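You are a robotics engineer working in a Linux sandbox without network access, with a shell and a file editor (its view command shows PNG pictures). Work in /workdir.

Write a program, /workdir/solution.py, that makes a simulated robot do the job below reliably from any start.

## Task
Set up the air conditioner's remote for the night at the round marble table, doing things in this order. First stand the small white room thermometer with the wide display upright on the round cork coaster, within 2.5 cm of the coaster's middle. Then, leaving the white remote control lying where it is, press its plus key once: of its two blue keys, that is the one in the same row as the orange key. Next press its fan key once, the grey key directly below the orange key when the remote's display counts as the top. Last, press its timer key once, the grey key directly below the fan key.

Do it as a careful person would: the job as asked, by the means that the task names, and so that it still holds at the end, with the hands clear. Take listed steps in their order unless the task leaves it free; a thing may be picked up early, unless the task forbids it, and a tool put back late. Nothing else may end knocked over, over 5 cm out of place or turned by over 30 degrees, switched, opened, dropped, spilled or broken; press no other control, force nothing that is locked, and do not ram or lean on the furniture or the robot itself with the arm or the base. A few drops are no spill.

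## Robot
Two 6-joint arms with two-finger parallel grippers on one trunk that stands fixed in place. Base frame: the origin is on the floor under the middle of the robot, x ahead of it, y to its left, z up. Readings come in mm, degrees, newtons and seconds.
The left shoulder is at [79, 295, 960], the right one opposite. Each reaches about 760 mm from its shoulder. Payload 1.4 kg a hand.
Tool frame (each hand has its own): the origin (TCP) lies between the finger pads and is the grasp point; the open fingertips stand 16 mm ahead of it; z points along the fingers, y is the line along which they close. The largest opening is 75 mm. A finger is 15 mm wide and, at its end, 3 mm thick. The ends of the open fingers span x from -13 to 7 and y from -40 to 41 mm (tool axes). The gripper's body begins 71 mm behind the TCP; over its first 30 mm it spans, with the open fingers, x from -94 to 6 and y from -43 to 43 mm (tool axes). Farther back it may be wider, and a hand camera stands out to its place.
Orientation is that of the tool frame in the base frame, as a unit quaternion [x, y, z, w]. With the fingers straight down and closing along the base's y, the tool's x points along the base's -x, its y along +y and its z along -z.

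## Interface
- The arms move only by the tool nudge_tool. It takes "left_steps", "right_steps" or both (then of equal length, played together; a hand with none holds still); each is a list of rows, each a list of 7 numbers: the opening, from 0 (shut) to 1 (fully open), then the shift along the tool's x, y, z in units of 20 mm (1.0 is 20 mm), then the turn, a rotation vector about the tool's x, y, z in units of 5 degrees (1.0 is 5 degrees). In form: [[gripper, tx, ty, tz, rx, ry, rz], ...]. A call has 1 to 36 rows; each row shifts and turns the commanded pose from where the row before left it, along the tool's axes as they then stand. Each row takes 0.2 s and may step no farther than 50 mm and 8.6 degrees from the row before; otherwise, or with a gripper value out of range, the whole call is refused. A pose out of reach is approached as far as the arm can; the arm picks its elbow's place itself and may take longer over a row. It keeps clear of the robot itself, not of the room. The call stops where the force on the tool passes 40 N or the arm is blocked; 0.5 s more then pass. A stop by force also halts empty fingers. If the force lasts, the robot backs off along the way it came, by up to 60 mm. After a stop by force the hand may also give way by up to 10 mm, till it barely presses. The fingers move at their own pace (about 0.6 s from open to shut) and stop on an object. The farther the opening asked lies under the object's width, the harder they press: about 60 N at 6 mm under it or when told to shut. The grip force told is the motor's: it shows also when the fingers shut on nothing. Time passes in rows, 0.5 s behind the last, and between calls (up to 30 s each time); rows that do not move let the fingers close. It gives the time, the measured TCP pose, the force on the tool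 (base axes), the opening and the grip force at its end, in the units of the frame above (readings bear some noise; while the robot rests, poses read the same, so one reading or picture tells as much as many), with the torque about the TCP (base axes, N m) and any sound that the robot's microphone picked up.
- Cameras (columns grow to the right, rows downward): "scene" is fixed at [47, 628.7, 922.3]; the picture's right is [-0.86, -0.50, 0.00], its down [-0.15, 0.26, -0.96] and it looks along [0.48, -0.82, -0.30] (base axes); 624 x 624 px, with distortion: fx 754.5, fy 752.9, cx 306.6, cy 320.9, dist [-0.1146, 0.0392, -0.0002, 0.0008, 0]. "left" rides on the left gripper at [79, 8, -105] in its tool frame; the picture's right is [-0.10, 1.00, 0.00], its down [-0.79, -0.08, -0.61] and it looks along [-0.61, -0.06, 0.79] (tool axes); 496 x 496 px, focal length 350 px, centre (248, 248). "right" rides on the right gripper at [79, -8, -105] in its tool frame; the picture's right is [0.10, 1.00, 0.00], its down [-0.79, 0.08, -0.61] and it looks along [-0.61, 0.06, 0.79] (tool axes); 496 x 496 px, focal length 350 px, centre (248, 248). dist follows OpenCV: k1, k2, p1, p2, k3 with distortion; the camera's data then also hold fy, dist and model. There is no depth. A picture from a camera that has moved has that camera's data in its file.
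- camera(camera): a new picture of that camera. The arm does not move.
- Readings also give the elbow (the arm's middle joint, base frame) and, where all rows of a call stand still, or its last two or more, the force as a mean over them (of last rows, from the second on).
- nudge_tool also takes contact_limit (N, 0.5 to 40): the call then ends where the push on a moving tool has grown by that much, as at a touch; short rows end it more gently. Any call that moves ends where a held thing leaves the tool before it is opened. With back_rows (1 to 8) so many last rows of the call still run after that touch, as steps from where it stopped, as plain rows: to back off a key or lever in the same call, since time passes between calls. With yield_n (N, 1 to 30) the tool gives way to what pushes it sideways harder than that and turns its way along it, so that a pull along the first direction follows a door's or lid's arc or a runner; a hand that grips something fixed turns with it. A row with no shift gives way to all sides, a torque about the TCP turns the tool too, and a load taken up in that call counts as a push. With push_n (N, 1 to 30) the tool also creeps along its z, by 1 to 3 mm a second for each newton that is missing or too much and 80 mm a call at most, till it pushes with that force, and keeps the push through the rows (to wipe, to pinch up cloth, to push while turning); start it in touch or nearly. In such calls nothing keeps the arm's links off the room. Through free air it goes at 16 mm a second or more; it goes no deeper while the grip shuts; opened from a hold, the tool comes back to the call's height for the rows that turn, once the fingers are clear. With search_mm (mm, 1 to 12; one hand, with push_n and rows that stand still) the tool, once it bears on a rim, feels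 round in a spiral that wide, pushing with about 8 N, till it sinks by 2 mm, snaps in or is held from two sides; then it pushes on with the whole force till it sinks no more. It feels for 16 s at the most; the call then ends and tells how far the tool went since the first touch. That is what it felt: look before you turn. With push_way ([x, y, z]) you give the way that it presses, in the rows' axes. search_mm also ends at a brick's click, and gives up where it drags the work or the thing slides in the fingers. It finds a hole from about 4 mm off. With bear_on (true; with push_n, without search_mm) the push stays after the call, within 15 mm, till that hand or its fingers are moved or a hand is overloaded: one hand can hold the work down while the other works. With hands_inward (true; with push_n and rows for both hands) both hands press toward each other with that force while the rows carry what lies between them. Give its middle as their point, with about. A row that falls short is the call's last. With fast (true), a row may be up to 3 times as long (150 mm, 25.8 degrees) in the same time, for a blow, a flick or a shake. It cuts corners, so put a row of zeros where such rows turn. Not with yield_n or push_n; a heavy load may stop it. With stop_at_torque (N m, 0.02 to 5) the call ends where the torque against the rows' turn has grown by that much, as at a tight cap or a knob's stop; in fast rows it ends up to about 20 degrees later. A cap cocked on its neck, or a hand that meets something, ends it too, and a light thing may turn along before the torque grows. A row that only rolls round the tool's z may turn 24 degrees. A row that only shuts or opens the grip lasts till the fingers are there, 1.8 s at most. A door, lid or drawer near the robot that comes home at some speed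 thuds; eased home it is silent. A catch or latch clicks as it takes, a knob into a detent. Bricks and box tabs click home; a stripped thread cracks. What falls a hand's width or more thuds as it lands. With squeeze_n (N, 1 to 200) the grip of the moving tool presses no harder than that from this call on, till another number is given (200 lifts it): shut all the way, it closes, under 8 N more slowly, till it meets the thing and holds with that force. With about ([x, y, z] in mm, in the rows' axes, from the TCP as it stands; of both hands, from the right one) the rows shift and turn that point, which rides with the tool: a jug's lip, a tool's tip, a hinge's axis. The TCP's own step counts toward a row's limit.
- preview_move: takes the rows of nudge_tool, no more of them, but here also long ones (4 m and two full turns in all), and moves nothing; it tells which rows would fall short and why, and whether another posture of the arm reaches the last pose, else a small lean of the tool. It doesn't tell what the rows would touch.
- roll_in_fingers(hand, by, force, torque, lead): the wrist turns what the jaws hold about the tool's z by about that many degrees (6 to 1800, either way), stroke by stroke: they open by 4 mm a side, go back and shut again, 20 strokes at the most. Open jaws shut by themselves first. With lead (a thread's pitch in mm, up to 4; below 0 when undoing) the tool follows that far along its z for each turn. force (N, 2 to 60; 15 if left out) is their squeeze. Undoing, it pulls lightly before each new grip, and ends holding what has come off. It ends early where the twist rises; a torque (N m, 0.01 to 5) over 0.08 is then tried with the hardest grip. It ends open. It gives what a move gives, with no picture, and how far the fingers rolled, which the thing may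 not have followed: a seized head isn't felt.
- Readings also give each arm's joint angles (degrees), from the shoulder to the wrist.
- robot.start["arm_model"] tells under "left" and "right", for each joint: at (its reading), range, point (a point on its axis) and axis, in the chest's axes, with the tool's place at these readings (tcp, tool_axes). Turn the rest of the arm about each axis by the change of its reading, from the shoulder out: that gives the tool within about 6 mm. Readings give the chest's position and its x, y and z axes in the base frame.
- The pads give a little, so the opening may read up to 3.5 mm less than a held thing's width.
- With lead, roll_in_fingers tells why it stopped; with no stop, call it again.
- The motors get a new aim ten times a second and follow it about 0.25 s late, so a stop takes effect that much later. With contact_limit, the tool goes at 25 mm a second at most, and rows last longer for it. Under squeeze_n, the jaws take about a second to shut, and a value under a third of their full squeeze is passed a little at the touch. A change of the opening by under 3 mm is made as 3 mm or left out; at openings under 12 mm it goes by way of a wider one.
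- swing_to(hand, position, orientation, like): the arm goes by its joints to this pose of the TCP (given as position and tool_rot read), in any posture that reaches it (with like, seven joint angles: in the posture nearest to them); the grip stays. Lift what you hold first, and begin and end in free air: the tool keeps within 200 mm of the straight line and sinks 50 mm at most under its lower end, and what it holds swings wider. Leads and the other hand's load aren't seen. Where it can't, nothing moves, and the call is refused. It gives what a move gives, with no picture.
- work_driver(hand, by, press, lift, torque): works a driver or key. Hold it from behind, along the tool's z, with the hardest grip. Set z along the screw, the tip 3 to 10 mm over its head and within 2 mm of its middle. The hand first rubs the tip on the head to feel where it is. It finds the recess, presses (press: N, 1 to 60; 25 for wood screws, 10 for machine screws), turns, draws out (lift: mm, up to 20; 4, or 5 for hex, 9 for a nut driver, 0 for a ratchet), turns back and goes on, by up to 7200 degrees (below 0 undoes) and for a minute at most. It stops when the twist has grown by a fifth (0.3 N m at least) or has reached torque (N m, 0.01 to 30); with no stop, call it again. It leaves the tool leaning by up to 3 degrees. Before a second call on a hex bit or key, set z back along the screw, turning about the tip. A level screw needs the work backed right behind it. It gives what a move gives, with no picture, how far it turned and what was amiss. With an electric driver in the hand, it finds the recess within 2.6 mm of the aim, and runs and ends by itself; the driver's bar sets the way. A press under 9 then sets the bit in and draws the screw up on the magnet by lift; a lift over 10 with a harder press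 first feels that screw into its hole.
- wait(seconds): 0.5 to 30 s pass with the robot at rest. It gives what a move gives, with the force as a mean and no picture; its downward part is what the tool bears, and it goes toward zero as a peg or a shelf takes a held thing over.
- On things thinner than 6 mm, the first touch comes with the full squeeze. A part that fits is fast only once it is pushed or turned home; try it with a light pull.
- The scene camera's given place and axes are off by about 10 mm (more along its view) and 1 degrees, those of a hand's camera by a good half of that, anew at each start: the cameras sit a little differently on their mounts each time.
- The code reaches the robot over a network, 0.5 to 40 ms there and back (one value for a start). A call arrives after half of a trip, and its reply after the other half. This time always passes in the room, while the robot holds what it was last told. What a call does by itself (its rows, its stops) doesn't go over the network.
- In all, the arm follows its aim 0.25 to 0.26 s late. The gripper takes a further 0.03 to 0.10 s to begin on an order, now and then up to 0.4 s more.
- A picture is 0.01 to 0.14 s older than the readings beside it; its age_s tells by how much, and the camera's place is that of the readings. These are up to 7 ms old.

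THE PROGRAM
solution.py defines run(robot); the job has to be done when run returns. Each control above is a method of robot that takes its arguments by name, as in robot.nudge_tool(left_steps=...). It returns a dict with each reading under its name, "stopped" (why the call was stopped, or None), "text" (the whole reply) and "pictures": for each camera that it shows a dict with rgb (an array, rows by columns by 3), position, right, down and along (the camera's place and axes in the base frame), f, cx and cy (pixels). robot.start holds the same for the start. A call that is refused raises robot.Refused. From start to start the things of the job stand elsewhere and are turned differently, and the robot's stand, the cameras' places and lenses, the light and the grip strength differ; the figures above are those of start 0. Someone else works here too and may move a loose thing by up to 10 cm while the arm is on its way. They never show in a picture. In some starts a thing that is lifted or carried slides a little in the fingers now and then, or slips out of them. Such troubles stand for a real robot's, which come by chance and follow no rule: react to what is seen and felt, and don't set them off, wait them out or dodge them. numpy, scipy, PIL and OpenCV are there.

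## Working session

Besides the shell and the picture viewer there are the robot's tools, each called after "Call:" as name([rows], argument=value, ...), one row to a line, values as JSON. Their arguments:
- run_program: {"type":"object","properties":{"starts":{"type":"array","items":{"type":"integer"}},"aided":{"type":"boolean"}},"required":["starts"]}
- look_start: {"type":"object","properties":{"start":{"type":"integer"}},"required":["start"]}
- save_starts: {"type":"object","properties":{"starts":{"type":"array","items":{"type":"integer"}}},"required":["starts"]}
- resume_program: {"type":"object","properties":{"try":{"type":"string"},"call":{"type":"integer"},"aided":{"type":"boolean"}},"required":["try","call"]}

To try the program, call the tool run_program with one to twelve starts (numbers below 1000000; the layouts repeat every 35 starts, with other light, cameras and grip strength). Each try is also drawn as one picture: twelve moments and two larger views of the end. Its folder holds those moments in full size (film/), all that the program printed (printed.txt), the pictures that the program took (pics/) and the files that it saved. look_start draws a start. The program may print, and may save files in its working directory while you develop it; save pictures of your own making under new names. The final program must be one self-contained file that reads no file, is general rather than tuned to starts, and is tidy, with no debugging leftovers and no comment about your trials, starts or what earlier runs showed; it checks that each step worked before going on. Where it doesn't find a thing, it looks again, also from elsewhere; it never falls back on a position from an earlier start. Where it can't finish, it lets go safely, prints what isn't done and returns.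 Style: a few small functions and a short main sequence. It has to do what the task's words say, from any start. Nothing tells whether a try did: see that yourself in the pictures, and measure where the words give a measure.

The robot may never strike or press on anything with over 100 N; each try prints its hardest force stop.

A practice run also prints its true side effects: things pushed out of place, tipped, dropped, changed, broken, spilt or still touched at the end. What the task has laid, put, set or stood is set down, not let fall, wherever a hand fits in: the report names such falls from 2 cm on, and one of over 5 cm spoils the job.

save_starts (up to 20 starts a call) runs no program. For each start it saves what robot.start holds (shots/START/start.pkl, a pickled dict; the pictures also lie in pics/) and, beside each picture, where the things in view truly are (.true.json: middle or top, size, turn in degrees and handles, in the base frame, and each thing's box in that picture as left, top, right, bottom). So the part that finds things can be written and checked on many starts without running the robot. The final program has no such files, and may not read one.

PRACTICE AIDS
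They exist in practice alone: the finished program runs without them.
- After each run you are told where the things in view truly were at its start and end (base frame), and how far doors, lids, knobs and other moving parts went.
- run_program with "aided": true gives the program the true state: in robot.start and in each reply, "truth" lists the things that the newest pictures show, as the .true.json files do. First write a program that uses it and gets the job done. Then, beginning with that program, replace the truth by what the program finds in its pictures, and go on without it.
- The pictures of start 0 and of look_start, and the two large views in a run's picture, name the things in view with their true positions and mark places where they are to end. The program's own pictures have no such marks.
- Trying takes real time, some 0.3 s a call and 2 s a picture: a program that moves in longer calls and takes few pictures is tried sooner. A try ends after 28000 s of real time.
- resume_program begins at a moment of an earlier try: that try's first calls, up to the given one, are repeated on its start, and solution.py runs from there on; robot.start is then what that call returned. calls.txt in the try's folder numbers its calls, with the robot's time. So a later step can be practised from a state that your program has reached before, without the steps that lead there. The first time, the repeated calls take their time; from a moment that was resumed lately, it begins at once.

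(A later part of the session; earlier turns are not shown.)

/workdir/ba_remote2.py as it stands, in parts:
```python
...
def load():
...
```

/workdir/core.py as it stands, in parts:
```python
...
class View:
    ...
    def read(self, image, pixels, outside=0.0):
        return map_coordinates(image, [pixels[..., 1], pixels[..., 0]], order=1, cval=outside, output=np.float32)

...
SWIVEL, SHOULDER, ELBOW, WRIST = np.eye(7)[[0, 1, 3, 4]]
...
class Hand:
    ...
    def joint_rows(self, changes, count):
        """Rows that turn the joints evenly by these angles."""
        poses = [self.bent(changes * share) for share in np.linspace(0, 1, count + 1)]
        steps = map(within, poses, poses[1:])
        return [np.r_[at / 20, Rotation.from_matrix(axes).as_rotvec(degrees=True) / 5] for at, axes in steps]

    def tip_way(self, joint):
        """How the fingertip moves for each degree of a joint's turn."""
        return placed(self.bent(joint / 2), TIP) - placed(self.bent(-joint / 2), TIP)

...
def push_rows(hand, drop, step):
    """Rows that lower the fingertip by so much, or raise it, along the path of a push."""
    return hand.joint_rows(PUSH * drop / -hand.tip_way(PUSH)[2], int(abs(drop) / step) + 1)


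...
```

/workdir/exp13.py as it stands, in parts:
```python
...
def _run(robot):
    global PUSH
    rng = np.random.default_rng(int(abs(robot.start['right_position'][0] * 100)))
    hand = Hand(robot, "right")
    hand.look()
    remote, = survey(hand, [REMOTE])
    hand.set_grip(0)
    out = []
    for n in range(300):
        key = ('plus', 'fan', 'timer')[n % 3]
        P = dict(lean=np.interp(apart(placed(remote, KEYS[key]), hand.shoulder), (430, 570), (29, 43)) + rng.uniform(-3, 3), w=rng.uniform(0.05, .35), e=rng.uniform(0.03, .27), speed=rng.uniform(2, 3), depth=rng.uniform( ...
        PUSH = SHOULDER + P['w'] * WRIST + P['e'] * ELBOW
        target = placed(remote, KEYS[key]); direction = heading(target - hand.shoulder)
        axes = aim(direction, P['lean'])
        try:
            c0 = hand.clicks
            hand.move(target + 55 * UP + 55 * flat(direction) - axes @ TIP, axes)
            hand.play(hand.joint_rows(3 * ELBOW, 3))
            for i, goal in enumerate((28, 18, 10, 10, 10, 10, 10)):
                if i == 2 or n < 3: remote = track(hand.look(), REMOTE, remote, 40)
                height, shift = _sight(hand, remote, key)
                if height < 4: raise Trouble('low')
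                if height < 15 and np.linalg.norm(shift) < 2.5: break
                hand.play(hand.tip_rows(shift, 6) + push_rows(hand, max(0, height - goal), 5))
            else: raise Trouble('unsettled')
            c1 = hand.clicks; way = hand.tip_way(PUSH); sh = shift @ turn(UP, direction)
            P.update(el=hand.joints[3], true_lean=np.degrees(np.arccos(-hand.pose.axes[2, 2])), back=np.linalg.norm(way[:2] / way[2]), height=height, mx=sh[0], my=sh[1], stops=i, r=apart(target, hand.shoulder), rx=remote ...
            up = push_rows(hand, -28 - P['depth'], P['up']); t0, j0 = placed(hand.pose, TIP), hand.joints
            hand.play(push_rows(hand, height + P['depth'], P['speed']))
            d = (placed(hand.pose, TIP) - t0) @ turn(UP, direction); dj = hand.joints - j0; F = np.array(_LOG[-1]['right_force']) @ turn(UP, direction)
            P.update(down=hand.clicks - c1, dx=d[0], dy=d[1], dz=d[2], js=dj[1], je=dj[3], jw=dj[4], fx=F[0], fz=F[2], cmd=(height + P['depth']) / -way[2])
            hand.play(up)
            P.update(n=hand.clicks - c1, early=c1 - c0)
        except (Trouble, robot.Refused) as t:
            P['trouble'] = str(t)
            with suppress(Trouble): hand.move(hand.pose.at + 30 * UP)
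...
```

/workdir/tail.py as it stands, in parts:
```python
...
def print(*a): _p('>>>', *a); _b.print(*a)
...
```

Call:
run_program(starts=[124,94,70,73,59,118], aided=true)

```text
start 124: the program ran to its end; ended at 3384 s after 2447 calls; force stops 0; side effects: none; picture: runs/028_start124/film.png
truly, at the start (base frame, mm): room thermometer middle [487.0, 66.0, 592.0], turned -90.0 degrees; coaster top [610.0, 40.0, 556.0], turned -91.0 degrees; white remote plus key middle [468.0, -129.0, 573.0], slid to -0.0 (shut 0.0, open 1.0); white remote fan key middle [446.0, -95.0, 573.0], slid to -0.0 (shut 0.0, open 1.0); white remote timer key middle [427.0, -96.0, 573.0], slid to -0.0 (shut 0.0, open 1.0); white remote light key middle [429.0, -132.0, 573.0], slid to -0.0 (shut 0.0, open 1.0); white remote minus key middle [448.0, -130.0, 573.0], slid to -0.0 (shut 0.0, open 1.0); white remote turbo key middle [428.0, -114.0, 573.0], slid to -0.0 (shut 0.0, open 1.0); white remote swing key middle [447.0, -113.0, 573.0], slid to -0.0 (shut 0.0, open 1.0); white remote mode key middle [467.0, -111.0, 573.0], slid to -0.0 (shut 0.0, open 1.0); white remote control middle [447.0, -113.0, 561.0], turned -86.0 degrees; white remote power key middle [466.0, -94.0, 573.0], slid to -0.0 (shut 0.0, open 1.0); white remote battery lid middle [398.0, -116.0, 552.0], slid to 0.0 (shut 0.0, open 54.0); coaster middle [610.0, 40.0, 553.0], turned -91.0 degrees; remote stand middle [674.0, -162.0, 600.0], turned -90.0 degrees; round marble table middle [494.0, -82.0, 275.0], turned -90.0 degrees
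truly, at the end (base frame, mm): room thermometer middle [487.0, 66.0, 592.0], turned -90.0 degrees; coaster top [610.0, 40.0, 556.0], turned -91.0 degrees; white remote plus key middle [464.0, -133.0, 573.0], slid to -0.0 (shut 0.0, open 1.0); white remote fan key middle [441.0, -99.0, 573.0], slid to -0.0 (shut 0.0, open 1.0); white remote timer key middle [422.0, -101.0, 573.0], slid to -0.0 (shut 0.0, open 1.0); white remote swing key middle [442.0, -117.0, 573.0], slid to -0.0 (shut 0.0, open 1.0); white remote power key middle [460.0, -98.0, 573.0], slid to -0.0 (shut 0.0, open 1.0); white remote turbo key middle [423.0, -119.0, 573.0], slid to -0.0 (shut 0.0, open 1.0); white remote mode key middle [462.0, -115.0, 573.0], slid to -0.0 (shut 0.0, open 1.0); white remote control middle [443.0, -117.0, 561.0], turned -85.0 degrees; white remote minus key middle [444.0, -134.0, 573.0], slid to -0.0 (shut 0.0, open 1.0); white remote light key middle [425.0, -136.0, 573.0], slid to -0.0 (shut 0.0, open 1.0); white remote battery lid middle [393.0, -121.0, 552.0], slid to 0.0 (shut 0.0, open 54.0); round marble table middle [494.0, -82.0, 275.0], turned -90.0 degrees; coaster middle [610.0, 40.0, 553.0], turned -91.0 degrees; remote stand middle [674.0, -162.0, 600.0], turned -90.0 degrees
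truly, parts that move: white remote plus key slides from 0 (shut) to 1 (open) mm: -0 at the start, -0 to 1.2 on the way, -0 at the end; white remote fan key slides from 0 (shut) to 1 (open) mm: -0 at the start, -0 to 1.2 on the way, -0 at the end; white remote timer key slides from 0 (shut) to 1 (open) mm: -0 at the start, -0 to 1.2 on the way, -0 at the end; white remote light key slides from 0 (shut) to 1 (open) mm: -0 at the start, -0 to -0 on the way, -0 at the end; white remote minus key slides from 0 (shut) to 1 (open) mm: -0 at the start, -0 to -0 on the way, -0 at the end; white remote turbo key slides from 0 (shut) to 1 (open) mm: -0 at the start, -0 to -0 on the way, -0 at the end; white remote swing key slides from 0 (shut) to 1 (open) mm: -0 at the start, -0 to -0 on the way, -0 at the end; white remote mode key slides from 0 (shut) to 1 (open) mm: -0 at the start, -0 to -0 on the way, -0 at the end
heard  looks 0

start 94: the program ran to its end; ended at 3432 s after 2421 calls; force stops 0; side effects: none; picture: runs/028_start94/film.png
truly, at the start (base frame, mm): room thermometer middle [448.0, 153.0, 592.0], turned -90.0 degrees; coaster top [628.0, 160.0, 556.0], turned 129.0 degrees; white remote plus key middle [518.0, -29.0, 573.0], slid to -0.0 (shut 0.0, open 1.0); white remote fan key middle [496.0, 5.0, 573.0], slid to -0.0 (shut 0.0, open 1.0); white remote timer key middle [477.0, 4.0, 573.0], slid to -0.0 (shut 0.0, open 1.0); white remote turbo key middle [478.0, -14.0, 573.0], slid to -0.0 (shut 0.0, open 1.0); white remote power key middle [516.0, 6.0, 573.0], slid to -0.0 (shut 0.0, open 1.0); white remote battery lid middle [448.0, -16.0, 552.0], slid to 0.0 (shut 0.0, open 54.0); white remote swing key middle [497.0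, -13.0, 573.0], slid to -0.0 (shut 0.0, open 1.0); white remote light key middle [479.0, -32.0, 573.0], slid to -0.0 (shut 0.0, open 1.0); white remote mode key middle [517.0, -11.0, 573.0], slid to -0.0 (shut 0.0, open 1.0); white remote control middle [497.0, -13.0, 561.0], turned -86.0 degrees; white remote minus key middle [498.0, -30.0, 573.0], slid to -0.0 (shut 0.0, open 1.0); coaster middle [628.0, 160.0, 553.0], turned 129.0 degrees; round marble table middle [545.0, 18.0, 275.0], turned -90.0 degrees
truly, at the end (base frame, mm): room thermometer middle [448.0, 153.0, 592.0], turned -90.0 degrees; coaster top [628.0, 160.0, 556.0], turned 129.0 degrees; white remote plus key middle [522.0, -28.0, 573.0], slid to -0.0 (shut 0.0, open 1.0); white remote fan key middle [500.0, 5.0, 573.0], slid to -0.0 (shut 0.0, open 1.0); white remote timer key middle [481.0, 4.0, 573.0], slid to -0.0 (shut 0.0, open 1.0); white remote turbo key middle [482.0, -14.0, 573.0], slid to -0.0 (shut 0.0, open 1.0); white remote swing key middle [501.0, -12.0, 573.0], slid to -0.0 (shut 0.0, open 1.0); white remote power key middle [520.0, 7.0, 573.0], slid to -0.0 (shut 0.0, open 1.0); white remote light key middle [484.0, -31.0, 573.0], slid to -0.0 (shut 0.0, open 1.0); white remote control middle [502.0, -12.0, 561.0], turned -85.0 degrees; white remote mode key middle [521.0, -10.0, 573.0], slid to -0.0 (shut 0.0, open 1.0); white remote minus key middle [502.0, -30.0, 573.0], slid to -0.0 (shut 0.0, open 1.0); white remote battery lid middle [452.0, -16.0, 552.0], slid to 0.0 (shut 0.0, open 54.0); round marble table middle [545.0, 18.0, 275.0], turned -90.0 degrees; coaster middle [628.0, 160.0, 553.0], turned 129.0 degrees; remote stand middle [724.0, -62.0, 600.0], turned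 -90.0 degrees
truly, parts that move: white remote plus key slides from 0 (shut) to 1 (open) mm: -0 at the start, -0 to 1.2 on the way, -0 at the end; white remote fan key slides from 0 (shut) to 1 (open) mm: -0 at the start, -0 to 1.2 on the way, -0 at the end; white remote timer key slides from 0 (shut) to 1 (open) mm: -0 at the start, -0 to 1.2 on the way, -0 at the end; white remote turbo key slides from 0 (shut) to 1 (open) mm: -0 at the start, -0 to -0 on the way, -0 at the end; white remote power key slides from 0 (shut) to 1 (open) mm: -0 at the start, -0 to -0 on the way, -0 at the end; white remote battery lid slides from 0 (shut) to 54 (open) mm: 0 at the start, 0 to 0 on the way, 0 at the end; white remote swing key slides from 0 (shut) to 1 (open) mm: -0 at the start, -0 to -0 on the way, -0 at the end; white remote light key slides from 0 (shut) to 1 (open) mm: -0 at the start, -0 to -0 on the way, -0 at the end
heard  looks 0

start 70: the program ran to its end; ended at 3411 s after 2430 calls; force stops 0; side effects: none; picture: runs/028_start70/film.png
truly, at the start (base frame, mm): room thermometer middle [434.0, 161.0, 592.0], turned -90.0 degrees; coaster top [630.0, 81.0, 556.0], turned -135.0 degrees; white remote plus key middle [518.0, -79.0, 573.0], slid to -0.0 (shut 0.0, open 1.0); white remote fan key middle [496.0, -45.0, 573.0], slid to -0.0 (shut 0.0, open 1.0); white remote timer key middle [477.0, -46.0, 573.0], slid to -0.0 (shut 0.0, open 1.0); white remote light key middle [479.0, -82.0, 573.0], slid to -0.0 (shut 0.0, open 1.0); white remote minus key middle [498.0, -80.0, 573.0], slid to -0.0 (shut 0.0, open 1.0); white remote turbo key middle [478.0, -64.0, 573.0], slid to -0.0 (shut 0.0, open 1.0); white remote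 swing key middle [497.0, -63.0, 573.0], slid to -0.0 (shut 0.0, open 1.0); white remote mode key middle [517.0, -61.0, 573.0], slid to -0.0 (shut 0.0, open 1.0); white remote control middle [497.0, -63.0, 561.0], turned -86.0 degrees; white remote power key middle [516.0, -44.0, 573.0], slid to -0.0 (shut 0.0, open 1.0); coaster middle [630.0, 81.0, 553.0], turned -135.0 degrees; round marble table middle [544.0, -32.0, 275.0], turned -90.0 degrees; remote stand middle [724.0, -112.0, 600.0], turned -90.0 degrees
truly, at the end (base frame, mm): room thermometer middle [434.0, 161.0, 592.0], turned -90.0 degrees; coaster top [630.0, 81.0, 556.0], turned -135.0 degrees; white remote plus key middle [541.0, -68.0, 573.0], slid to -0.0 (shut 0.0, open 1.0); white remote fan key middle [518.0, -35.0, 573.0], slid to -0.0 (shut 0.0, open 1.0); white remote timer key middle [499.0, -37.0, 573.0], slid to -0.0 (shut 0.0, open 1.0); white remote turbo key middle [500.0, -54.0, 573.0], slid to -0.0 (shut 0.0, open 1.0); white remote swing key middle [519.0, -52.0, 573.0], slid to -0.0 (shut 0.0, open 1.0); white remote light key middle [502.0, -72.0, 573.0], slid to -0.0 (shut 0.0, open 1.0); white remote power key middle [538.0, -33.0, 573.0], slid to -0.0 (shut 0.0, open 1.0); white remote control middle [520.0, -52.0, 561.0], turned -84.0 degrees; white remote minus key middle [521.0, -70.0, 573.0], slid to -0.0 (shut 0.0, open 1.0); white remote mode key middle [539.0, -50.0, 573.0], slid to -0.0 (shut 0.0, open 1.0); white remote battery lid middle [471.0, -57.0, 552.0], slid to 0.0 (shut 0.0, open 54.0); round marble table middle [545.0, -32.0, 275.0], turned -90.0 degrees; coaster middle [630.0, 81.0, 553.0], turned -135.0 degrees; remote stand middle [724.0, -112.0, 600.0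], turned -90.0 degrees
truly, parts that move: white remote plus key slides from 0 (shut) to 1 (open) mm: -0 at the start, -0 to 1.2 on the way, -0 at the end; white remote fan key slides from 0 (shut) to 1 (open) mm: -0 at the start, -0 to 1.2 on the way, -0 at the end; white remote timer key slides from 0 (shut) to 1 (open) mm: -0 at the start, -0 to 1.2 on the way, -0 at the end; white remote light key slides from 0 (shut) to 1 (open) mm: -0 at the start, -0 to -0 on the way, -0 at the end; white remote minus key slides from 0 (shut) to 1 (open) mm: -0 at the start, -0 to -0 on the way, -0 at the end; white remote turbo key slides from 0 (shut) to 1 (open) mm: -0 at the start, -0 to -0 on the way, -0 at the end; white remote swing key slides from 0 (shut) to 1 (open) mm: -0 at the start, -0 to -0 on the way, -0 at the end; white remote mode key slides from 0 (shut) to 1 (open) mm: -0 at the start, -0 to -0 on the way, -0 at the end
heard  looks 0

start 73: the program ran to its end; ended at 3394 s after 2418 calls; force stops 0; side effects: white remote cell2 was pushed out of place; white remote cell1 was pushed out of place; white remote was pushed out of place; picture: runs/028_start73/film.png
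truly, at the start (base frame, mm): room thermometer middle [344.0, 61.0, 592.0], turned -90.0 degrees; coaster top [671.0, 94.0, 556.0], turned 96.0 degrees; white remote plus key middle [468.0, -79.0, 573.0], slid to -0.0 (shut 0.0, open 1.0); white remote fan key middle [446.0, -45.0, 573.0], slid to -0.0 (shut 0.0, open 1.0); white remote timer key middle [427.0, -46.0, 573.0], slid to -0.0 (shut 0.0, open 1.0); white remote light key middle [429.0, -82.0, 573.0], slid to -0.0 (shut 0.0, open 1.0); white remote turbo key middle [428.0, -64.0, 573.0], slid to -0.0 (shut 0.0, open 1.0); white remote minus key middle [448.0, -80.0, 573.0], slid to -0.0 (shut 0.0, open 1.0); white remote swing key middle [447.0, -63.0, 573.0], slid to -0.0 (shut 0.0, open 1.0); white remote mode key middle [467.0, -61.0, 573.0], slid to -0.0 (shut 0.0, open 1.0); white remote control middle [447.0, -63.0, 561.0], turned -86.0 degrees; white remote power key middle [466.0, -44.0, 573.0], slid to -0.0 (shut 0.0, open 1.0); round marble table middle [494.0, -32.0, 275.0], turned -90.0 degrees; remote stand middle [674.0, -112.0, 600.0], turned -90.0 degrees; coaster middle [671.0, 94.0, 553.0], turned 96.0 degrees
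truly, at the end (base frame, mm): room thermometer middle [344.0, 61.0, 592.0], turned -90.0 degrees; coaster top [671.0, 94.0, 556.0], turned 96.0 degrees; white remote plus key middle [568.0, -29.0, 573.0], slid to -0.0 (shut 0.0, open 1.0); white remote fan key middle [544.0, 4.0, 573.0], slid to -0.0 (shut 0.0, open 1.0); white remote timer key middle [525.0, 2.0, 573.0], slid to -0.0 (shut 0.0, open 1.0); white remote turbo key middle [527.0, -16.0, 573.0], slid to -0.0 (shut 0.0, open 1.0); white remote swing key middle [546.0, -13.0, 573.0], slid to -0.0 (shut 0.0, open 1.0); white remote light key middle [529.0, -33.0, 573.0], slid to -0.0 (shut 0.0, open 1.0); white remote power key middle [564.0, 6.0, 573.0], slid to -0.0 (shut 0.0, open 1.0); white remote control middle [547.0, -13.0, 561.0], turned -84.0 degrees; white remote minus key middle [548.0, -31.0, 573.0], slid to -0.0 (shut 0.0, open 1.0); white remote mode key middle [566.0, -11.0, 573.0], slid to -0.0 (shut 0.0, open 1.0); white remote battery lid middle [498.0, -19.0, 552.0], slid to 0.0 (shut 0.0, open 54.0); round marble table middle [495.0, -32.0, 275.0], turned -90.0 degrees; coaster middle [671.0, 94.0, 553.0], turned 96.0 degrees; remote stand middle [674.0, -112.0, 600.0], turned -90.0 degrees
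truly, parts that move: white remote plus key slides from 0 (shut) to 1 (open) mm: -0 at the start, -0 to 1.2 on the way, -0 at the end; white remote fan key slides from 0 (shut) to 1 (open) mm: -0 at the start, -0 to 1.2 on the way, -0 at the end; white remote timer key slides from 0 (shut) to 1 (open) mm: -0 at the start, -0 to 1.2 on the way, -0 at the end; white remote light key slides from 0 (shut) to 1 (open) mm: -0 at the start, -0 to -0 on the way, -0 at the end; white remote turbo key slides from 0 (shut) to 1 (open) mm: -0 at the start, -0 to -0 on the way, -0 at the end; white remote minus key slides from 0 (shut) to 1 (open) mm: -0 at the start, -0 to -0 on the way, -0 at the end; white remote swing key slides from 0 (shut) to 1 (open) mm: -0 at the start, -0 to -0 on the way, -0 at the end; white remote mode key slides from 0 (shut) to 1 (open) mm: -0 at the start, -0 to -0 on the way, -0 at the end
heard  looks 0

start 59: the program ran to its end; ended at 3448 s after 2440 calls; force stops 0; side effects: none; picture: runs/028_start59/film.png
truly, at the start (base frame, mm): room thermometer middle [448.0, 153.0, 592.0], turned -90.0 degrees; coaster top [628.0, 160.0, 556.0], turned 129.0 degrees; white remote plus key middle [518.0, -29.0, 573.0], slid to -0.0 (shut 0.0, open 1.0); white remote fan key middle [496.0, 5.0, 573.0], slid to -0.0 (shut 0.0, open 1.0); white remote timer key middle [477.0, 4.0, 573.0], slid to -0.0 (shut 0.0, open 1.0); white remote light key middle [479.0, -31.0, 573.0], slid to -0.0 (shut 0.0, open 1.0); white remote turbo key middle [478.0, -14.0, 573.0], slid to -0.0 (shut 0.0, open 1.0); white remote minus key middle [498.0, -30.0, 573.0], slid to -0.0 (shut 0.0, open 1.0); white remote swing key middle [497.0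, -13.0, 573.0], slid to -0.0 (shut 0.0, open 1.0); white remote mode key middle [517.0, -11.0, 573.0], slid to -0.0 (shut 0.0, open 1.0); white remote control middle [497.0, -13.0, 561.0], turned -86.0 degrees; white remote power key middle [516.0, 6.0, 573.0], slid to -0.0 (shut 0.0, open 1.0); coaster middle [628.0, 160.0, 553.0], turned 129.0 degrees; round marble table middle [545.0, 18.0, 275.0], turned -90.0 degrees; remote stand middle [725.0, -62.0, 600.0], turned -90.0 degrees
truly, at the end (base frame, mm): room thermometer middle [448.0, 153.0, 592.0], turned -90.0 degrees; coaster top [628.0, 160.0, 556.0], turned 129.0 degrees; white remote plus key middle [520.0, -29.0, 573.0], slid to -0.0 (shut 0.0, open 1.0); white remote fan key middle [497.0, 4.0, 573.0], slid to -0.0 (shut 0.0, open 1.0); white remote timer key middle [478.0, 3.0, 573.0], slid to -0.0 (shut 0.0, open 1.0); white remote turbo key middle [480.0, -15.0, 573.0], slid to -0.0 (shut 0.0, open 1.0); white remote swing key middle [499.0, -13.0, 573.0], slid to -0.0 (shut 0.0, open 1.0); white remote power key middle [517.0, 6.0, 573.0], slid to -0.0 (shut 0.0, open 1.0); white remote light key middle [481.0, -33.0, 573.0], slid to -0.0 (shut 0.0, open 1.0); white remote control middle [499.0, -13.0, 561.0], turned -85.0 degrees; white remote mode key middle [519.0, -11.0, 573.0], slid to -0.0 (shut 0.0, open 1.0); white remote minus key middle [500.0, -31.0, 573.0], slid to -0.0 (shut 0.0, open 1.0); round marble table middle [545.0, 19.0, 275.0], turned -90.0 degrees; coaster middle [628.0, 160.0, 553.0], turned 129.0 degrees; remote stand middle [725.0, -62.0, 600.0], turned -90.0 degrees
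truly, parts that move: white remote plus key slides from 0 (shut) to 1 (open) mm: -0 at the start, -0 to 1.2 on the way, -0 at the end; white remote fan key slides from 0 (shut) to 1 (open) mm: -0 at the start, -0 to 1.2 on the way, -0 at the end; white remote timer key slides from 0 (shut) to 1 (open) mm: -0 at the start, -0 to 1.2 on the way, -0 at the end; white remote light key slides from 0 (shut) to 1 (open) mm: -0 at the start, -0 to -0 on the way, -0 at the end; white remote turbo key slides from 0 (shut) to 1 (open) mm: -0 at the start, -0 to -0 on the way, -0 at the end; white remote minus key slides from 0 (shut) to 1 (open) mm: -0 at the start, -0 to -0 on the way, -0 at the end; white remote swing key slides from 0 (shut) to 1 (open) mm: -0 at the start, -0 to -0 on the way, -0 at the end; white remote mode key slides from 0 (shut) to 1 (open) mm: -0 at the start, -0 to -0 on the way, -0 at the end
heard  looks 0

start 118: the program ran to its end; ended at 3457 s after 2459 calls; force stops 0; side effects: none; picture: runs/028_start118/film.png
truly, at the start (base frame, mm): room thermometer middle [430.0, 31.0, 592.0], turned -90.0 degrees; coaster top [642.0, 40.0, 556.0], turned -80.0 degrees; white remote plus key middle [518.0, -129.0, 573.0], slid to -0.0 (shut 0.0, open 1.0); white remote fan key middle [496.0, -95.0, 573.0], slid to -0.0 (shut 0.0, open 1.0); white remote timer key middle [477.0, -96.0, 573.0], slid to -0.0 (shut 0.0, open 1.0); white remote light key middle [479.0, -132.0, 573.0], slid to -0.0 (shut 0.0, open 1.0); white remote turbo key middle [478.0, -114.0, 573.0], slid to -0.0 (shut 0.0, open 1.0); white remote minus key middle [498.0, -130.0, 573.0], slid to -0.0 (shut 0.0, open 1.0); white remote swing key middle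 [497.0, -113.0, 573.0], slid to -0.0 (shut 0.0, open 1.0); white remote mode key middle [517.0, -111.0, 573.0], slid to -0.0 (shut 0.0, open 1.0); white remote control middle [497.0, -113.0, 561.0], turned -86.0 degrees; white remote power key middle [516.0, -94.0, 573.0], slid to -0.0 (shut 0.0, open 1.0); coaster middle [642.0, 40.0, 553.0], turned -80.0 degrees; round marble table middle [544.0, -82.0, 275.0], turned -90.0 degrees; remote stand middle [724.0, -162.0, 600.0], turned -90.0 degrees
truly, at the end (base frame, mm): room thermometer middle [430.0, 31.0, 592.0], turned -90.0 degrees; coaster top [642.0, 40.0, 556.0], turned -80.0 degrees; white remote plus key middle [519.0, -131.0, 573.0], slid to -0.0 (shut 0.0, open 1.0); white remote fan key middle [496.0, -97.0, 573.0], slid to -0.0 (shut 0.0, open 1.0); white remote timer key middle [477.0, -98.0, 573.0], slid to -0.0 (shut 0.0, open 1.0); white remote swing key middle [497.0, -114.0, 573.0], slid to -0.0 (shut 0.0, open 1.0); white remote turbo key middle [479.0, -115.0, 573.0], slid to -0.0 (shut 0.0, open 1.0); white remote power key middle [516.0, -95.0, 573.0], slid to -0.0 (shut 0.0, open 1.0); white remote mode key middle [517.0, -113.0, 573.0], slid to -0.0 (shut 0.0, open 1.0); white remote control middle [498.0, -114.0, 561.0], turned -86.0 degrees; white remote minus key middle [499.0, -132.0, 573.0], slid to -0.0 (shut 0.0, open 1.0); white remote light key middle [480.0, -133.0, 573.0], slid to -0.0 (shut 0.0, open 1.0); round marble table middle [544.0, -82.0, 275.0], turned -90.0 degrees; coaster middle [642.0, 40.0, 553.0], turned -80.0 degrees; remote stand middle [724.0, -162.0, 600.0], turned -90.0 degrees
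truly, parts that move: white remote plus key slides from 0 (shut) to 1 (open) mm: -0 at the start, -0 to 1.2 on the way, -0 at the end; white remote fan key slides from 0 (shut) to 1 (open) mm: -0 at the start, -0 to 1.2 on the way, -0 at the end; white remote timer key slides from 0 (shut) to 1 (open) mm: -0 at the start, -0 to 1.2 on the way, -0 at the end; white remote light key slides from 0 (shut) to 1 (open) mm: -0 at the start, -0 to -0 on the way, -0 at the end; white remote turbo key slides from 0 (shut) to 1 (open) mm: -0 at the start, -0 to -0 on the way, -0 at the end; white remote minus key slides from 0 (shut) to 1 (open) mm: -0 at the start, -0 to -0 on the way, -0 at the end; white remote swing key slides from 0 (shut) to 1 (open) mm: -0 at the start, -0 to -0 on the way, -0 at the end; white remote mode key slides from 0 (shut) to 1 (open) mm: -0 at the start, -0 to -0 on the way, -0 at the end
heard  looks 0
```

```bash
cd /workdir && cat > st4.py <<'E'
import json,glob,sys,numpy as np,collections
D=[]
for f in sorted(sum((glob.glob(f'runs/{r}_*/res.json') for r in sys.argv[1:]),[])):
    d=[p for p in json.load(open(f)) if 'n' in p]
    for p in d: p['run']=f.split('/')[1][9:]
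    print(d[0]['run'],dict(collections.Counter((p['down'],p['n']-p['down']) for p in d)),' '.join(f'{k} {np.mean([p[k] for p in d]):.1f}±{np.std([p[k] for p in d]):.1f}' for k in ('dx','dz','js','je','jw','cmd','fx','fz','el')))
    D+=d
for p in D:
    if p['n']!=1 or p['down']!=1: print(p['run'],p['key'],p['down'],p['n']-p['down'],' '.join(f'{k} {p[k]:.2f}' if k in 'we' else f'{k} {p[k]:.1f}' for k in 'true_lean el w e speed depth up height mx my dx dz js je jw fz'.split()))
E
python3 st4.py 028
```

```text
118 {(1, 0): 298, (2, 0): 1, (0, 0): 1} dx -10.8±2.0 dz -12.4±1.4 js 1.5±0.2 je 0.1±0.3 jw -0.0±0.4 cmd 2.5±0.2 fx -1.9±2.0 fz 6.1±1.4 el 90.0±3.4
124 {(1, 0): 299, (1, 1): 1} dx -11.6±2.0 dz -12.0±1.2 js 1.6±0.2 je 0.1±0.3 jw 0.1±0.4 cmd 2.9±0.2 fx -1.4±1.6 fz 7.2±1.3 el 100.4±3.6
59 {(1, 0): 299, (1, 1): 1} dx -9.3±1.6 dz -12.1±1.5 js 1.3±0.2 je 0.1±0.3 jw 0.0±0.4 cmd 2.3±0.2 fx -2.7±2.5 fz 6.1±1.4 el 75.8±3.4
70 {(1, 0): 300} dx -9.4±1.9 dz -11.8±1.7 js 1.3±0.2 je 0.0±0.3 jw 0.1±0.4 cmd 2.4±0.2 fx -2.8±2.3 fz 6.3±1.5 el 78.8±4.0
73 {(1, 0): 299} dx -9.5±1.6 dz -11.9±1.3 js 1.3±0.2 je 0.1±0.3 jw 0.0±0.3 cmd 2.3±0.2 fx -2.4±2.5 fz 6.0±1.6 el 81.4±9.5
94 {(1, 0): 298, (1, 1): 2} dx -9.0±1.7 dz -11.7±1.6 js 1.3±0.2 je 0.0±0.3 jw 0.1±0.3 cmd 2.3±0.2 fx -2.9±2.6 fz 6.1±1.4 el 73.7±3.6
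118 timer 2 0 true_lean 26.6 el 93.6 w 0.18 e 0.21 speed 2.0 depth 12.0 up 10.7 height 9.7 mx 1.5 my 0.6 dx -14.2 dz -13.2 js 1.3 je 0.9 jw -0.5 fz 5.1
118 timer 0 0 true_lean 28.0 el 95.1 w 0.22 e 0.23 speed 2.3 depth 12.7 up 8.2 height 10.7 mx 1.3 my 0.4 dx -16.6 dz -13.8 js 1.3 je 0.9 jw 0.0 fz 5.9
124 timer 1 1 true_lean 26.4 el 106.8 w 0.26 e 0.20 speed 2.5 depth 12.0 up 13.4 height 11.3 mx 1.5 my -0.1 dx -14.1 dz -13.1 js 1.8 je 0.1 jw 0.3 fz 7.9
59 plus 1 1 true_lean 33.4 el 76.4 w 0.19 e 0.21 speed 2.2 depth 12.3 up 16.7 height 9.7 mx 1.3 my 0.3 dx -8.8 dz -12.2 js 1.2 je 0.2 jw -0.3 fz 8.0
94 plus 1 1 true_lean 34.0 el 75.0 w 0.31 e 0.08 speed 2.5 depth 12.9 up 9.4 height 12.6 mx 0.4 my -2.1 dx -13.2 dz -14.9 js 1.4 je 0.1 jw 0.6 fz 7.6
94 fan 1 1 true_lean 33.3 el 73.9 w 0.07 e 0.26 speed 2.5 depth 13.9 up 8.5 height 10.4 mx -0.1 my 0.0 dx -10.7 dz -12.5 js 1.2 je 0.4 jw 0.0 fz 6.3
```

```bash
cd /workdir && python3 - <<'E'
e=open('exp13.py').read()
e=e.replace("range(300)","range(270)")
e=e.replace("w=rng.uniform(0.05, .35), e=rng.uniform(0.03, .27)","w=rng.uniform(0.1, .8), e=rng.uniform(0.1, .65), wu=rng.uniform(-.1, 1.6), eu=rng.uniform(-.1, .9)")
e=e.replace("up=rng.uniform(8, 17)","up=rng.uniform(5, 15)")
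e=e.replace("""            up = push_rows(hand, -28 - P['depth'], P['up']); t0""","""            J = SHOULDER + P['wu'] * WRIST + P['eu'] * ELBOW
            up = hand.joint_rows(J * 36 / hand.tip_way(J)[2], int(36 / P['up']) + 1); t0""")
open('exp14.py','w').write(e)
E
cat core.py tail.py exp14.py > solution.py; python3 -c "import solution"; grep -c "P\['wu'\]" solution.py
```

```text
1
```

Call:
run_program(starts=[124,94,59,118,50], aided=true)

```text
start 124: the program ran to its end; ended at 3127 s after 2212 calls; force stops 0; side effects: white remote cell2 was pushed out of place; white remote was pushed out of place; white remote cell1 was pushed out of place; picture: runs/029_start124/film.png
truly, at the start (base frame, mm): room thermometer middle [487.0, 66.0, 592.0], turned -90.0 degrees; coaster top [610.0, 40.0, 556.0], turned -91.0 degrees; white remote plus key middle [468.0, -129.0, 573.0], slid to -0.0 (shut 0.0, open 1.0); white remote fan key middle [446.0, -95.0, 573.0], slid to -0.0 (shut 0.0, open 1.0); white remote timer key middle [427.0, -96.0, 573.0], slid to -0.0 (shut 0.0, open 1.0); white remote light key middle [429.0, -132.0, 573.0], slid to -0.0 (shut 0.0, open 1.0); white remote minus key middle [448.0, -130.0, 573.0], slid to -0.0 (shut 0.0, open 1.0); white remote turbo key middle [428.0, -114.0, 573.0], slid to -0.0 (shut 0.0, open 1.0); white remote swing key middle [447.0, -113.0, 573.0], slid to -0.0 (shut 0.0, open 1.0); white remote mode key middle [467.0, -111.0, 573.0], slid to -0.0 (shut 0.0, open 1.0); white remote control middle [447.0, -113.0, 561.0], turned -86.0 degrees; white remote power key middle [466.0, -94.0, 573.0], slid to -0.0 (shut 0.0, open 1.0); white remote battery lid middle [398.0, -116.0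, 552.0], slid to 0.0 (shut 0.0, open 54.0); coaster middle [610.0, 40.0, 553.0], turned -91.0 degrees; remote stand middle [674.0, -162.0, 600.0], turned -90.0 degrees; round marble table middle [494.0, -82.0, 275.0], turned -90.0 degrees
truly, at the end (base frame, mm): room thermometer middle [487.0, 66.0, 592.0], turned -90.0 degrees; coaster top [610.0, 40.0, 556.0], turned -91.0 degrees; white remote plus key middle [527.0, -107.0, 573.0], slid to -0.0 (shut 0.0, open 1.0); white remote fan key middle [506.0, -71.0, 573.0], slid to -0.0 (shut 0.0, open 1.0); white remote timer key middle [487.0, -71.0, 573.0], slid to -0.0 (shut 0.0, open 1.0); white remote turbo key middle [487.0, -89.0, 573.0], slid to -0.0 (shut 0.0, open 1.0); white remote swing key middle [506.0, -89.0, 573.0], slid to -0.0 (shut 0.0, open 1.0); white remote power key middle [526.0, -71.0, 573.0], slid to -0.0 (shut 0.0, open 1.0); white remote control middle [507.0, -89.0, 561.0], turned -90.0 degrees; white remote light key middle [488.0, -107.0, 573.0], slid to -0.0 (shut 0.0, open 1.0); white remote mode key middle [526.0, -89.0, 573.0], slid to -0.0 (shut 0.0, open 1.0); white remote minus key middle [507.0, -107.0, 573.0], slid to -0.0 (shut 0.0, open 1.0); white remote battery lid middle [458.0, -89.0, 552.0], slid to 0.0 (shut 0.0, open 54.0); round marble table middle [494.0, -82.0, 275.0], turned -90.0 degrees; coaster middle [610.0, 40.0, 553.0], turned -91.0 degrees; remote stand middle [674.0, -162.0, 600.0], turned -90.0 degrees
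truly, parts that move: white remote plus key slides from 0 (shut) to 1 (open) mm: -0 at the start, -0 to 1.2 on the way, -0 at the end; white remote fan key slides from 0 (shut) to 1 (open) mm: -0 at the start, -0 to 1.2 on the way, -0 at the end; white remote timer key slides from 0 (shut) to 1 (open) mm: -0 at the start, -0 to 1.2 on the way, -0 at the end; white remote light key slides from 0 (shut) to 1 (open) mm: -0 at the start, -0 to -0 on the way, -0 at the end; white remote minus key slides from 0 (shut) to 1 (open) mm: -0 at the start, -0 to -0 on the way, -0 at the end; white remote turbo key slides from 0 (shut) to 1 (open) mm: -0 at the start, -0 to -0 on the way, -0 at the end; white remote swing key slides from 0 (shut) to 1 (open) mm: -0 at the start, -0 to -0 on the way, -0 at the end; white remote mode key slides from 0 (shut) to 1 (open) mm: -0 at the start, -0 to -0 on the way, -0 at the end
heard  looks 0

start 94: the program ran to its end; ended at 3090 s after 2206 calls; force stops 0; side effects: none; picture: runs/029_start94/film.png
truly, at the start (base frame, mm): room thermometer middle [448.0, 153.0, 592.0], turned -90.0 degrees; coaster top [628.0, 160.0, 556.0], turned 129.0 degrees; white remote plus key middle [518.0, -29.0, 573.0], slid to -0.0 (shut 0.0, open 1.0); white remote fan key middle [496.0, 5.0, 573.0], slid to -0.0 (shut 0.0, open 1.0); white remote timer key middle [477.0, 4.0, 573.0], slid to -0.0 (shut 0.0, open 1.0); white remote turbo key middle [478.0, -14.0, 573.0], slid to -0.0 (shut 0.0, open 1.0); white remote power key middle [516.0, 6.0, 573.0], slid to -0.0 (shut 0.0, open 1.0); white remote battery lid middle [448.0, -16.0, 552.0], slid to 0.0 (shut 0.0, open 54.0); white remote swing key middle [497.0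, -13.0, 573.0], slid to -0.0 (shut 0.0, open 1.0); white remote light key middle [479.0, -32.0, 573.0], slid to -0.0 (shut 0.0, open 1.0); white remote mode key middle [517.0, -11.0, 573.0], slid to -0.0 (shut 0.0, open 1.0); white remote control middle [497.0, -13.0, 561.0], turned -86.0 degrees; white remote minus key middle [498.0, -30.0, 573.0], slid to -0.0 (shut 0.0, open 1.0); coaster middle [628.0, 160.0, 553.0], turned 129.0 degrees; round marble table middle [545.0, 18.0, 275.0], turned -90.0 degrees
truly, at the end (base frame, mm): room thermometer middle [448.0, 153.0, 592.0], turned -90.0 degrees; coaster top [628.0, 160.0, 556.0], turned 129.0 degrees; white remote plus key middle [552.0, -13.0, 573.0], slid to -0.0 (shut 0.0, open 1.0); white remote fan key middle [531.0, 22.0, 573.0], slid to -0.0 (shut 0.0, open 1.0); white remote timer key middle [512.0, 21.0, 573.0], slid to -0.0 (shut 0.0, open 1.0); white remote turbo key middle [513.0, 3.0, 573.0], slid to -0.0 (shut 0.0, open 1.0); white remote swing key middle [532.0, 4.0, 573.0], slid to -0.0 (shut 0.0, open 1.0); white remote power key middle [551.0, 23.0, 573.0], slid to -0.0 (shut 0.0, open 1.0); white remote light key middle [513.0, -14.0, 573.0], slid to -0.0 (shut 0.0, open 1.0); white remote control middle [532.0, 4.0, 561.0], turned -88.0 degrees; white remote mode key middle [552.0, 5.0, 573.0], slid to -0.0 (shut 0.0, open 1.0); white remote minus key middle [532.0, -13.0, 573.0], slid to -0.0 (shut 0.0, open 1.0); white remote battery lid middle [483.0, 2.0, 552.0], slid to 0.0 (shut 0.0, open 54.0); round marble table middle [545.0, 18.0, 275.0], turned -90.0 degrees; coaster middle [628.0, 160.0, 553.0], turned 129.0 degrees; remote stand middle [724.0, -62.0, 600.0], turned -90.0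 degrees
truly, parts that move: white remote plus key slides from 0 (shut) to 1 (open) mm: -0 at the start, -0 to 1.2 on the way, -0 at the end; white remote fan key slides from 0 (shut) to 1 (open) mm: -0 at the start, -0 to 1.2 on the way, -0 at the end; white remote timer key slides from 0 (shut) to 1 (open) mm: -0 at the start, -0 to 1.2 on the way, -0 at the end; white remote turbo key slides from 0 (shut) to 1 (open) mm: -0 at the start, -0 to -0 on the way, -0 at the end; white remote power key slides from 0 (shut) to 1 (open) mm: -0 at the start, -0 to -0 on the way, -0 at the end; white remote battery lid slides from 0 (shut) to 54 (open) mm: 0 at the start, 0 to 0 on the way, 0 at the end; white remote swing key slides from 0 (shut) to 1 (open) mm: -0 at the start, -0 to -0 on the way, -0 at the end; white remote light key slides from 0 (shut) to 1 (open) mm: -0 at the start, -0 to -0 on the way, -0 at the end
heard  looks 0

start 59: the program ran to its end; ended at 3107 s after 2239 calls; force stops 0; side effects: none; picture: runs/029_start59/film.png
truly, at the start (base frame, mm): room thermometer middle [448.0, 153.0, 592.0], turned -90.0 degrees; coaster top [628.0, 160.0, 556.0], turned 129.0 degrees; white remote plus key middle [518.0, -29.0, 573.0], slid to -0.0 (shut 0.0, open 1.0); white remote fan key middle [496.0, 5.0, 573.0], slid to -0.0 (shut 0.0, open 1.0); white remote timer key middle [477.0, 4.0, 573.0], slid to -0.0 (shut 0.0, open 1.0); white remote light key middle [479.0, -31.0, 573.0], slid to -0.0 (shut 0.0, open 1.0); white remote turbo key middle [478.0, -14.0, 573.0], slid to -0.0 (shut 0.0, open 1.0); white remote minus key middle [498.0, -30.0, 573.0], slid to -0.0 (shut 0.0, open 1.0); white remote swing key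 middle [497.0, -13.0, 573.0], slid to -0.0 (shut 0.0, open 1.0); white remote mode key middle [517.0, -11.0, 573.0], slid to -0.0 (shut 0.0, open 1.0); white remote control middle [497.0, -13.0, 561.0], turned -86.0 degrees; white remote power key middle [516.0, 6.0, 573.0], slid to -0.0 (shut 0.0, open 1.0); coaster middle [628.0, 160.0, 553.0], turned 129.0 degrees; round marble table middle [545.0, 18.0, 275.0], turned -90.0 degrees; remote stand middle [725.0, -62.0, 600.0], turned -90.0 degrees
truly, at the end (base frame, mm): room thermometer middle [448.0, 153.0, 592.0], turned -90.0 degrees; coaster top [628.0, 160.0, 556.0], turned 129.0 degrees; white remote plus key middle [549.0, -13.0, 573.0], slid to -0.0 (shut 0.0, open 1.0); white remote fan key middle [530.0, 22.0, 573.0], slid to -0.0 (shut 0.0, open 1.0); white remote timer key middle [511.0, 23.0, 573.0], slid to -0.0 (shut 0.0, open 1.0); white remote turbo key middle [511.0, 5.0, 573.0], slid to -0.0 (shut 0.0, open 1.0); white remote swing key middle [530.0, 5.0, 573.0], slid to -0.0 (shut 0.0, open 1.0); white remote light key middle [510.0, -12.0, 573.0], slid to -0.0 (shut 0.0, open 1.0); white remote control middle [530.0, 5.0, 561.0], turned -92.0 degrees; white remote power key middle [550.0, 22.0, 573.0], slid to -0.0 (shut 0.0, open 1.0); white remote minus key middle [529.0, -13.0, 573.0], slid to -0.0 (shut 0.0, open 1.0); white remote mode key middle [550.0, 4.0, 573.0], slid to -0.0 (shut 0.0, open 1.0); white remote battery lid middle [481.0, 6.0, 552.0], slid to 0.0 (shut 0.0, open 54.0); round marble table middle [545.0, 19.0, 275.0], turned -90.0 degrees; coaster middle [628.0, 160.0, 553.0], turned 129.0 degrees; remote stand middle [725.0, -62.0, 600.0], turned -90.0 degrees
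truly, parts that move: white remote plus key slides from 0 (shut) to 1 (open) mm: -0 at the start, -0 to 1.2 on the way, -0 at the end; white remote fan key slides from 0 (shut) to 1 (open) mm: -0 at the start, -0 to 1.2 on the way, -0 at the end; white remote timer key slides from 0 (shut) to 1 (open) mm: -0 at the start, -0 to 1.2 on the way, -0 at the end; white remote light key slides from 0 (shut) to 1 (open) mm: -0 at the start, -0 to -0 on the way, -0 at the end; white remote turbo key slides from 0 (shut) to 1 (open) mm: -0 at the start, -0 to -0 on the way, -0 at the end; white remote minus key slides from 0 (shut) to 1 (open) mm: -0 at the start, -0 to -0 on the way, -0 at the end; white remote swing key slides from 0 (shut) to 1 (open) mm: -0 at the start, -0 to -0 on the way, -0 at the end; white remote mode key slides from 0 (shut) to 1 (open) mm: -0 at the start, -0 to -0 on the way, -0 at the end
heard  looks 0

start 118: the program ran to its end; ended at 3184 s after 2248 calls; force stops 0; side effects: none; picture: runs/029_start118/film.png
truly, at the start (base frame, mm): room thermometer middle [430.0, 31.0, 592.0], turned -90.0 degrees; coaster top [642.0, 40.0, 556.0], turned -80.0 degrees; white remote plus key middle [518.0, -129.0, 573.0], slid to -0.0 (shut 0.0, open 1.0); white remote fan key middle [496.0, -95.0, 573.0], slid to -0.0 (shut 0.0, open 1.0); white remote timer key middle [477.0, -96.0, 573.0], slid to -0.0 (shut 0.0, open 1.0); white remote light key middle [479.0, -132.0, 573.0], slid to -0.0 (shut 0.0, open 1.0); white remote turbo key middle [478.0, -114.0, 573.0], slid to -0.0 (shut 0.0, open 1.0); white remote minus key middle [498.0, -130.0, 573.0], slid to -0.0 (shut 0.0, open 1.0); white remote swing key middle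 [497.0, -113.0, 573.0], slid to -0.0 (shut 0.0, open 1.0); white remote mode key middle [517.0, -111.0, 573.0], slid to -0.0 (shut 0.0, open 1.0); white remote control middle [497.0, -113.0, 561.0], turned -86.0 degrees; white remote power key middle [516.0, -94.0, 573.0], slid to -0.0 (shut 0.0, open 1.0); coaster middle [642.0, 40.0, 553.0], turned -80.0 degrees; round marble table middle [544.0, -82.0, 275.0], turned -90.0 degrees; remote stand middle [724.0, -162.0, 600.0], turned -90.0 degrees
truly, at the end (base frame, mm): room thermometer middle [430.0, 31.0, 592.0], turned -90.0 degrees; coaster top [642.0, 40.0, 556.0], turned -80.0 degrees; white remote plus key middle [537.0, -125.0, 573.0], slid to -0.0 (shut 0.0, open 1.0); white remote fan key middle [516.0, -90.0, 573.0], slid to -0.0 (shut 0.0, open 1.0); white remote timer key middle [497.0, -90.0, 573.0], slid to -0.0 (shut 0.0, open 1.0); white remote swing key middle [516.0, -108.0, 573.0], slid to -0.0 (shut 0.0, open 1.0); white remote turbo key middle [497.0, -108.0, 573.0], slid to -0.0 (shut 0.0, open 1.0); white remote power key middle [536.0, -90.0, 573.0], slid to -0.0 (shut 0.0, open 1.0); white remote mode key middle [536.0, -107.0, 573.0], slid to -0.0 (shut 0.0, open 1.0); white remote control middle [517.0, -108.0, 561.0], turned -89.0 degrees; white remote minus key middle [517.0, -125.0, 573.0], slid to -0.0 (shut 0.0, open 1.0); white remote light key middle [498.0, -126.0, 573.0], slid to -0.0 (shut 0.0, open 1.0); round marble table middle [544.0, -82.0, 275.0], turned -90.0 degrees; coaster middle [642.0, 40.0, 553.0], turned -80.0 degrees; remote stand middle [724.0, -162.0, 600.0], turned -90.0 degrees
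truly, parts that move: white remote plus key slides from 0 (shut) to 1 (open) mm: -0 at the start, -0 to 1.2 on the way, -0 at the end; white remote fan key slides from 0 (shut) to 1 (open) mm: -0 at the start, -0 to 1.2 on the way, -0 at the end; white remote timer key slides from 0 (shut) to 1 (open) mm: -0 at the start, -0 to 1.2 on the way, -0 at the end; white remote light key slides from 0 (shut) to 1 (open) mm: -0 at the start, -0 to -0 on the way, -0 at the end; white remote turbo key slides from 0 (shut) to 1 (open) mm: -0 at the start, -0 to -0 on the way, -0 at the end; white remote minus key slides from 0 (shut) to 1 (open) mm: -0 at the start, -0 to -0 on the way, -0 at the end; white remote swing key slides from 0 (shut) to 1 (open) mm: -0 at the start, -0 to -0 on the way, -0 at the end; white remote mode key slides from 0 (shut) to 1 (open) mm: -0 at the start, -0 to -0 on the way, -0 at the end
heard  looks 0

start 50: the program ran to its end; ended at 3177 s after 2202 calls; force stops 0; side effects: white remote cell1 was pushed out of place; white remote cell2 was pushed out of place; white remote was pushed out of place; picture: runs/029_start50/film.png
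truly, at the start (base frame, mm): room thermometer middle [339.0, 38.0, 592.0], turned -90.0 degrees; coaster top [546.0, 80.0, 556.0], turned 31.0 degrees; white remote plus key middle [418.0, -79.0, 573.0], slid to -0.0 (shut 0.0, open 1.0); white remote fan key middle [396.0, -45.0, 573.0], slid to -0.0 (shut 0.0, open 1.0); white remote timer key middle [377.0, -46.0, 573.0], slid to -0.0 (shut 0.0, open 1.0); white remote minus key middle [398.0, -80.0, 573.0], slid to -0.0 (shut 0.0, open 1.0); white remote light key middle [379.0, -81.0, 573.0], slid to -0.0 (shut 0.0, open 1.0); white remote mode key middle [417.0, -61.0, 573.0], slid to -0.0 (shut 0.0, open 1.0); white remote swing key middle [397.0, -63.0, 573.0], slid to -0.0 (shut 0.0, open 1.0); white remote turbo key middle [378.0, -64.0, 573.0], slid to -0.0 (shut 0.0, open 1.0); white remote power key middle [416.0, -44.0, 573.0], slid to -0.0 (shut 0.0, open 1.0); white remote control middle [397.0, -63.0, 561.0], turned -86.0 degrees; coaster middle [546.0, 80.0, 553.0], turned 31.0 degrees; remote stand middle [625.0, -112.0, 600.0], turned -90.0 degrees; round marble table middle [445.0, -32.0, 275.0], turned -90.0 degrees
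truly, at the end (base frame, mm): room thermometer middle [339.0, 38.0, 592.0], turned -90.0 degrees; coaster top [546.0, 80.0, 556.0], turned 31.0 degrees; white remote plus key middle [461.0, -51.0, 573.0], slid to -0.0 (shut 0.0, open 1.0); white remote fan key middle [440.0, -16.0, 573.0], slid to -0.0 (shut 0.0, open 1.0); white remote timer key middle [421.0, -16.0, 573.0], slid to -0.0 (shut 0.0, open 1.0); white remote turbo key middle [422.0, -34.0, 573.0], slid to -0.0 (shut 0.0, open 1.0); white remote swing key middle [441.0, -34.0, 573.0], slid to -0.0 (shut 0.0, open 1.0); white remote power key middle [460.0, -16.0, 573.0], slid to -0.0 (shut 0.0, open 1.0); white remote mode key middle [461.0, -33.0, 573.0], slid to -0.0 (shut 0.0, open 1.0); white remote control middle [441.0, -34.0, 561.0], turned -89.0 degrees; white remote light key middle [422.0, -51.0, 573.0], slid to -0.0 (shut 0.0, open 1.0); white remote minus key middle [441.0, -51.0, 573.0], slid to -0.0 (shut 0.0, open 1.0); white remote battery lid middle [392.0, -34.0, 552.0], slid to 0.0 (shut 0.0, open 54.0); round marble table middle [445.0, -31.0, 275.0], turned -90.0 degrees; coaster middle [546.0, 80.0, 553.0], turned 31.0 degrees; remote stand middle [625.0, -112.0, 600.0], turned -90.0 degrees
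truly, parts that move: white remote plus key slides from 0 (shut) to 1 (open) mm: -0 at the start, -0 to 1.2 on the way, -0 at the end; white remote fan key slides from 0 (shut) to 1 (open) mm: -0 at the start, -0 to 1.2 on the way, -0 at the end; white remote timer key slides from 0 (shut) to 1 (open) mm: -0 at the start, -0 to 1.2 on the way, -0 at the end; white remote minus key slides from 0 (shut) to 1 (open) mm: -0 at the start, -0 to -0 on the way, -0 at the end; white remote light key slides from 0 (shut) to 1 (open) mm: -0 at the start, -0 to -0 on the way, -0 at the end; white remote mode key slides from 0 (shut) to 1 (open) mm: -0 at the start, -0 to -0 on the way, -0 at the end; white remote swing key slides from 0 (shut) to 1 (open) mm: -0 at the start, -0 to -0 on the way, -0 at the end; white remote turbo key slides from 0 (shut) to 1 (open) mm: -0 at the start, -0 to -0 on the way, -0 at the end
heard  looks 0
```

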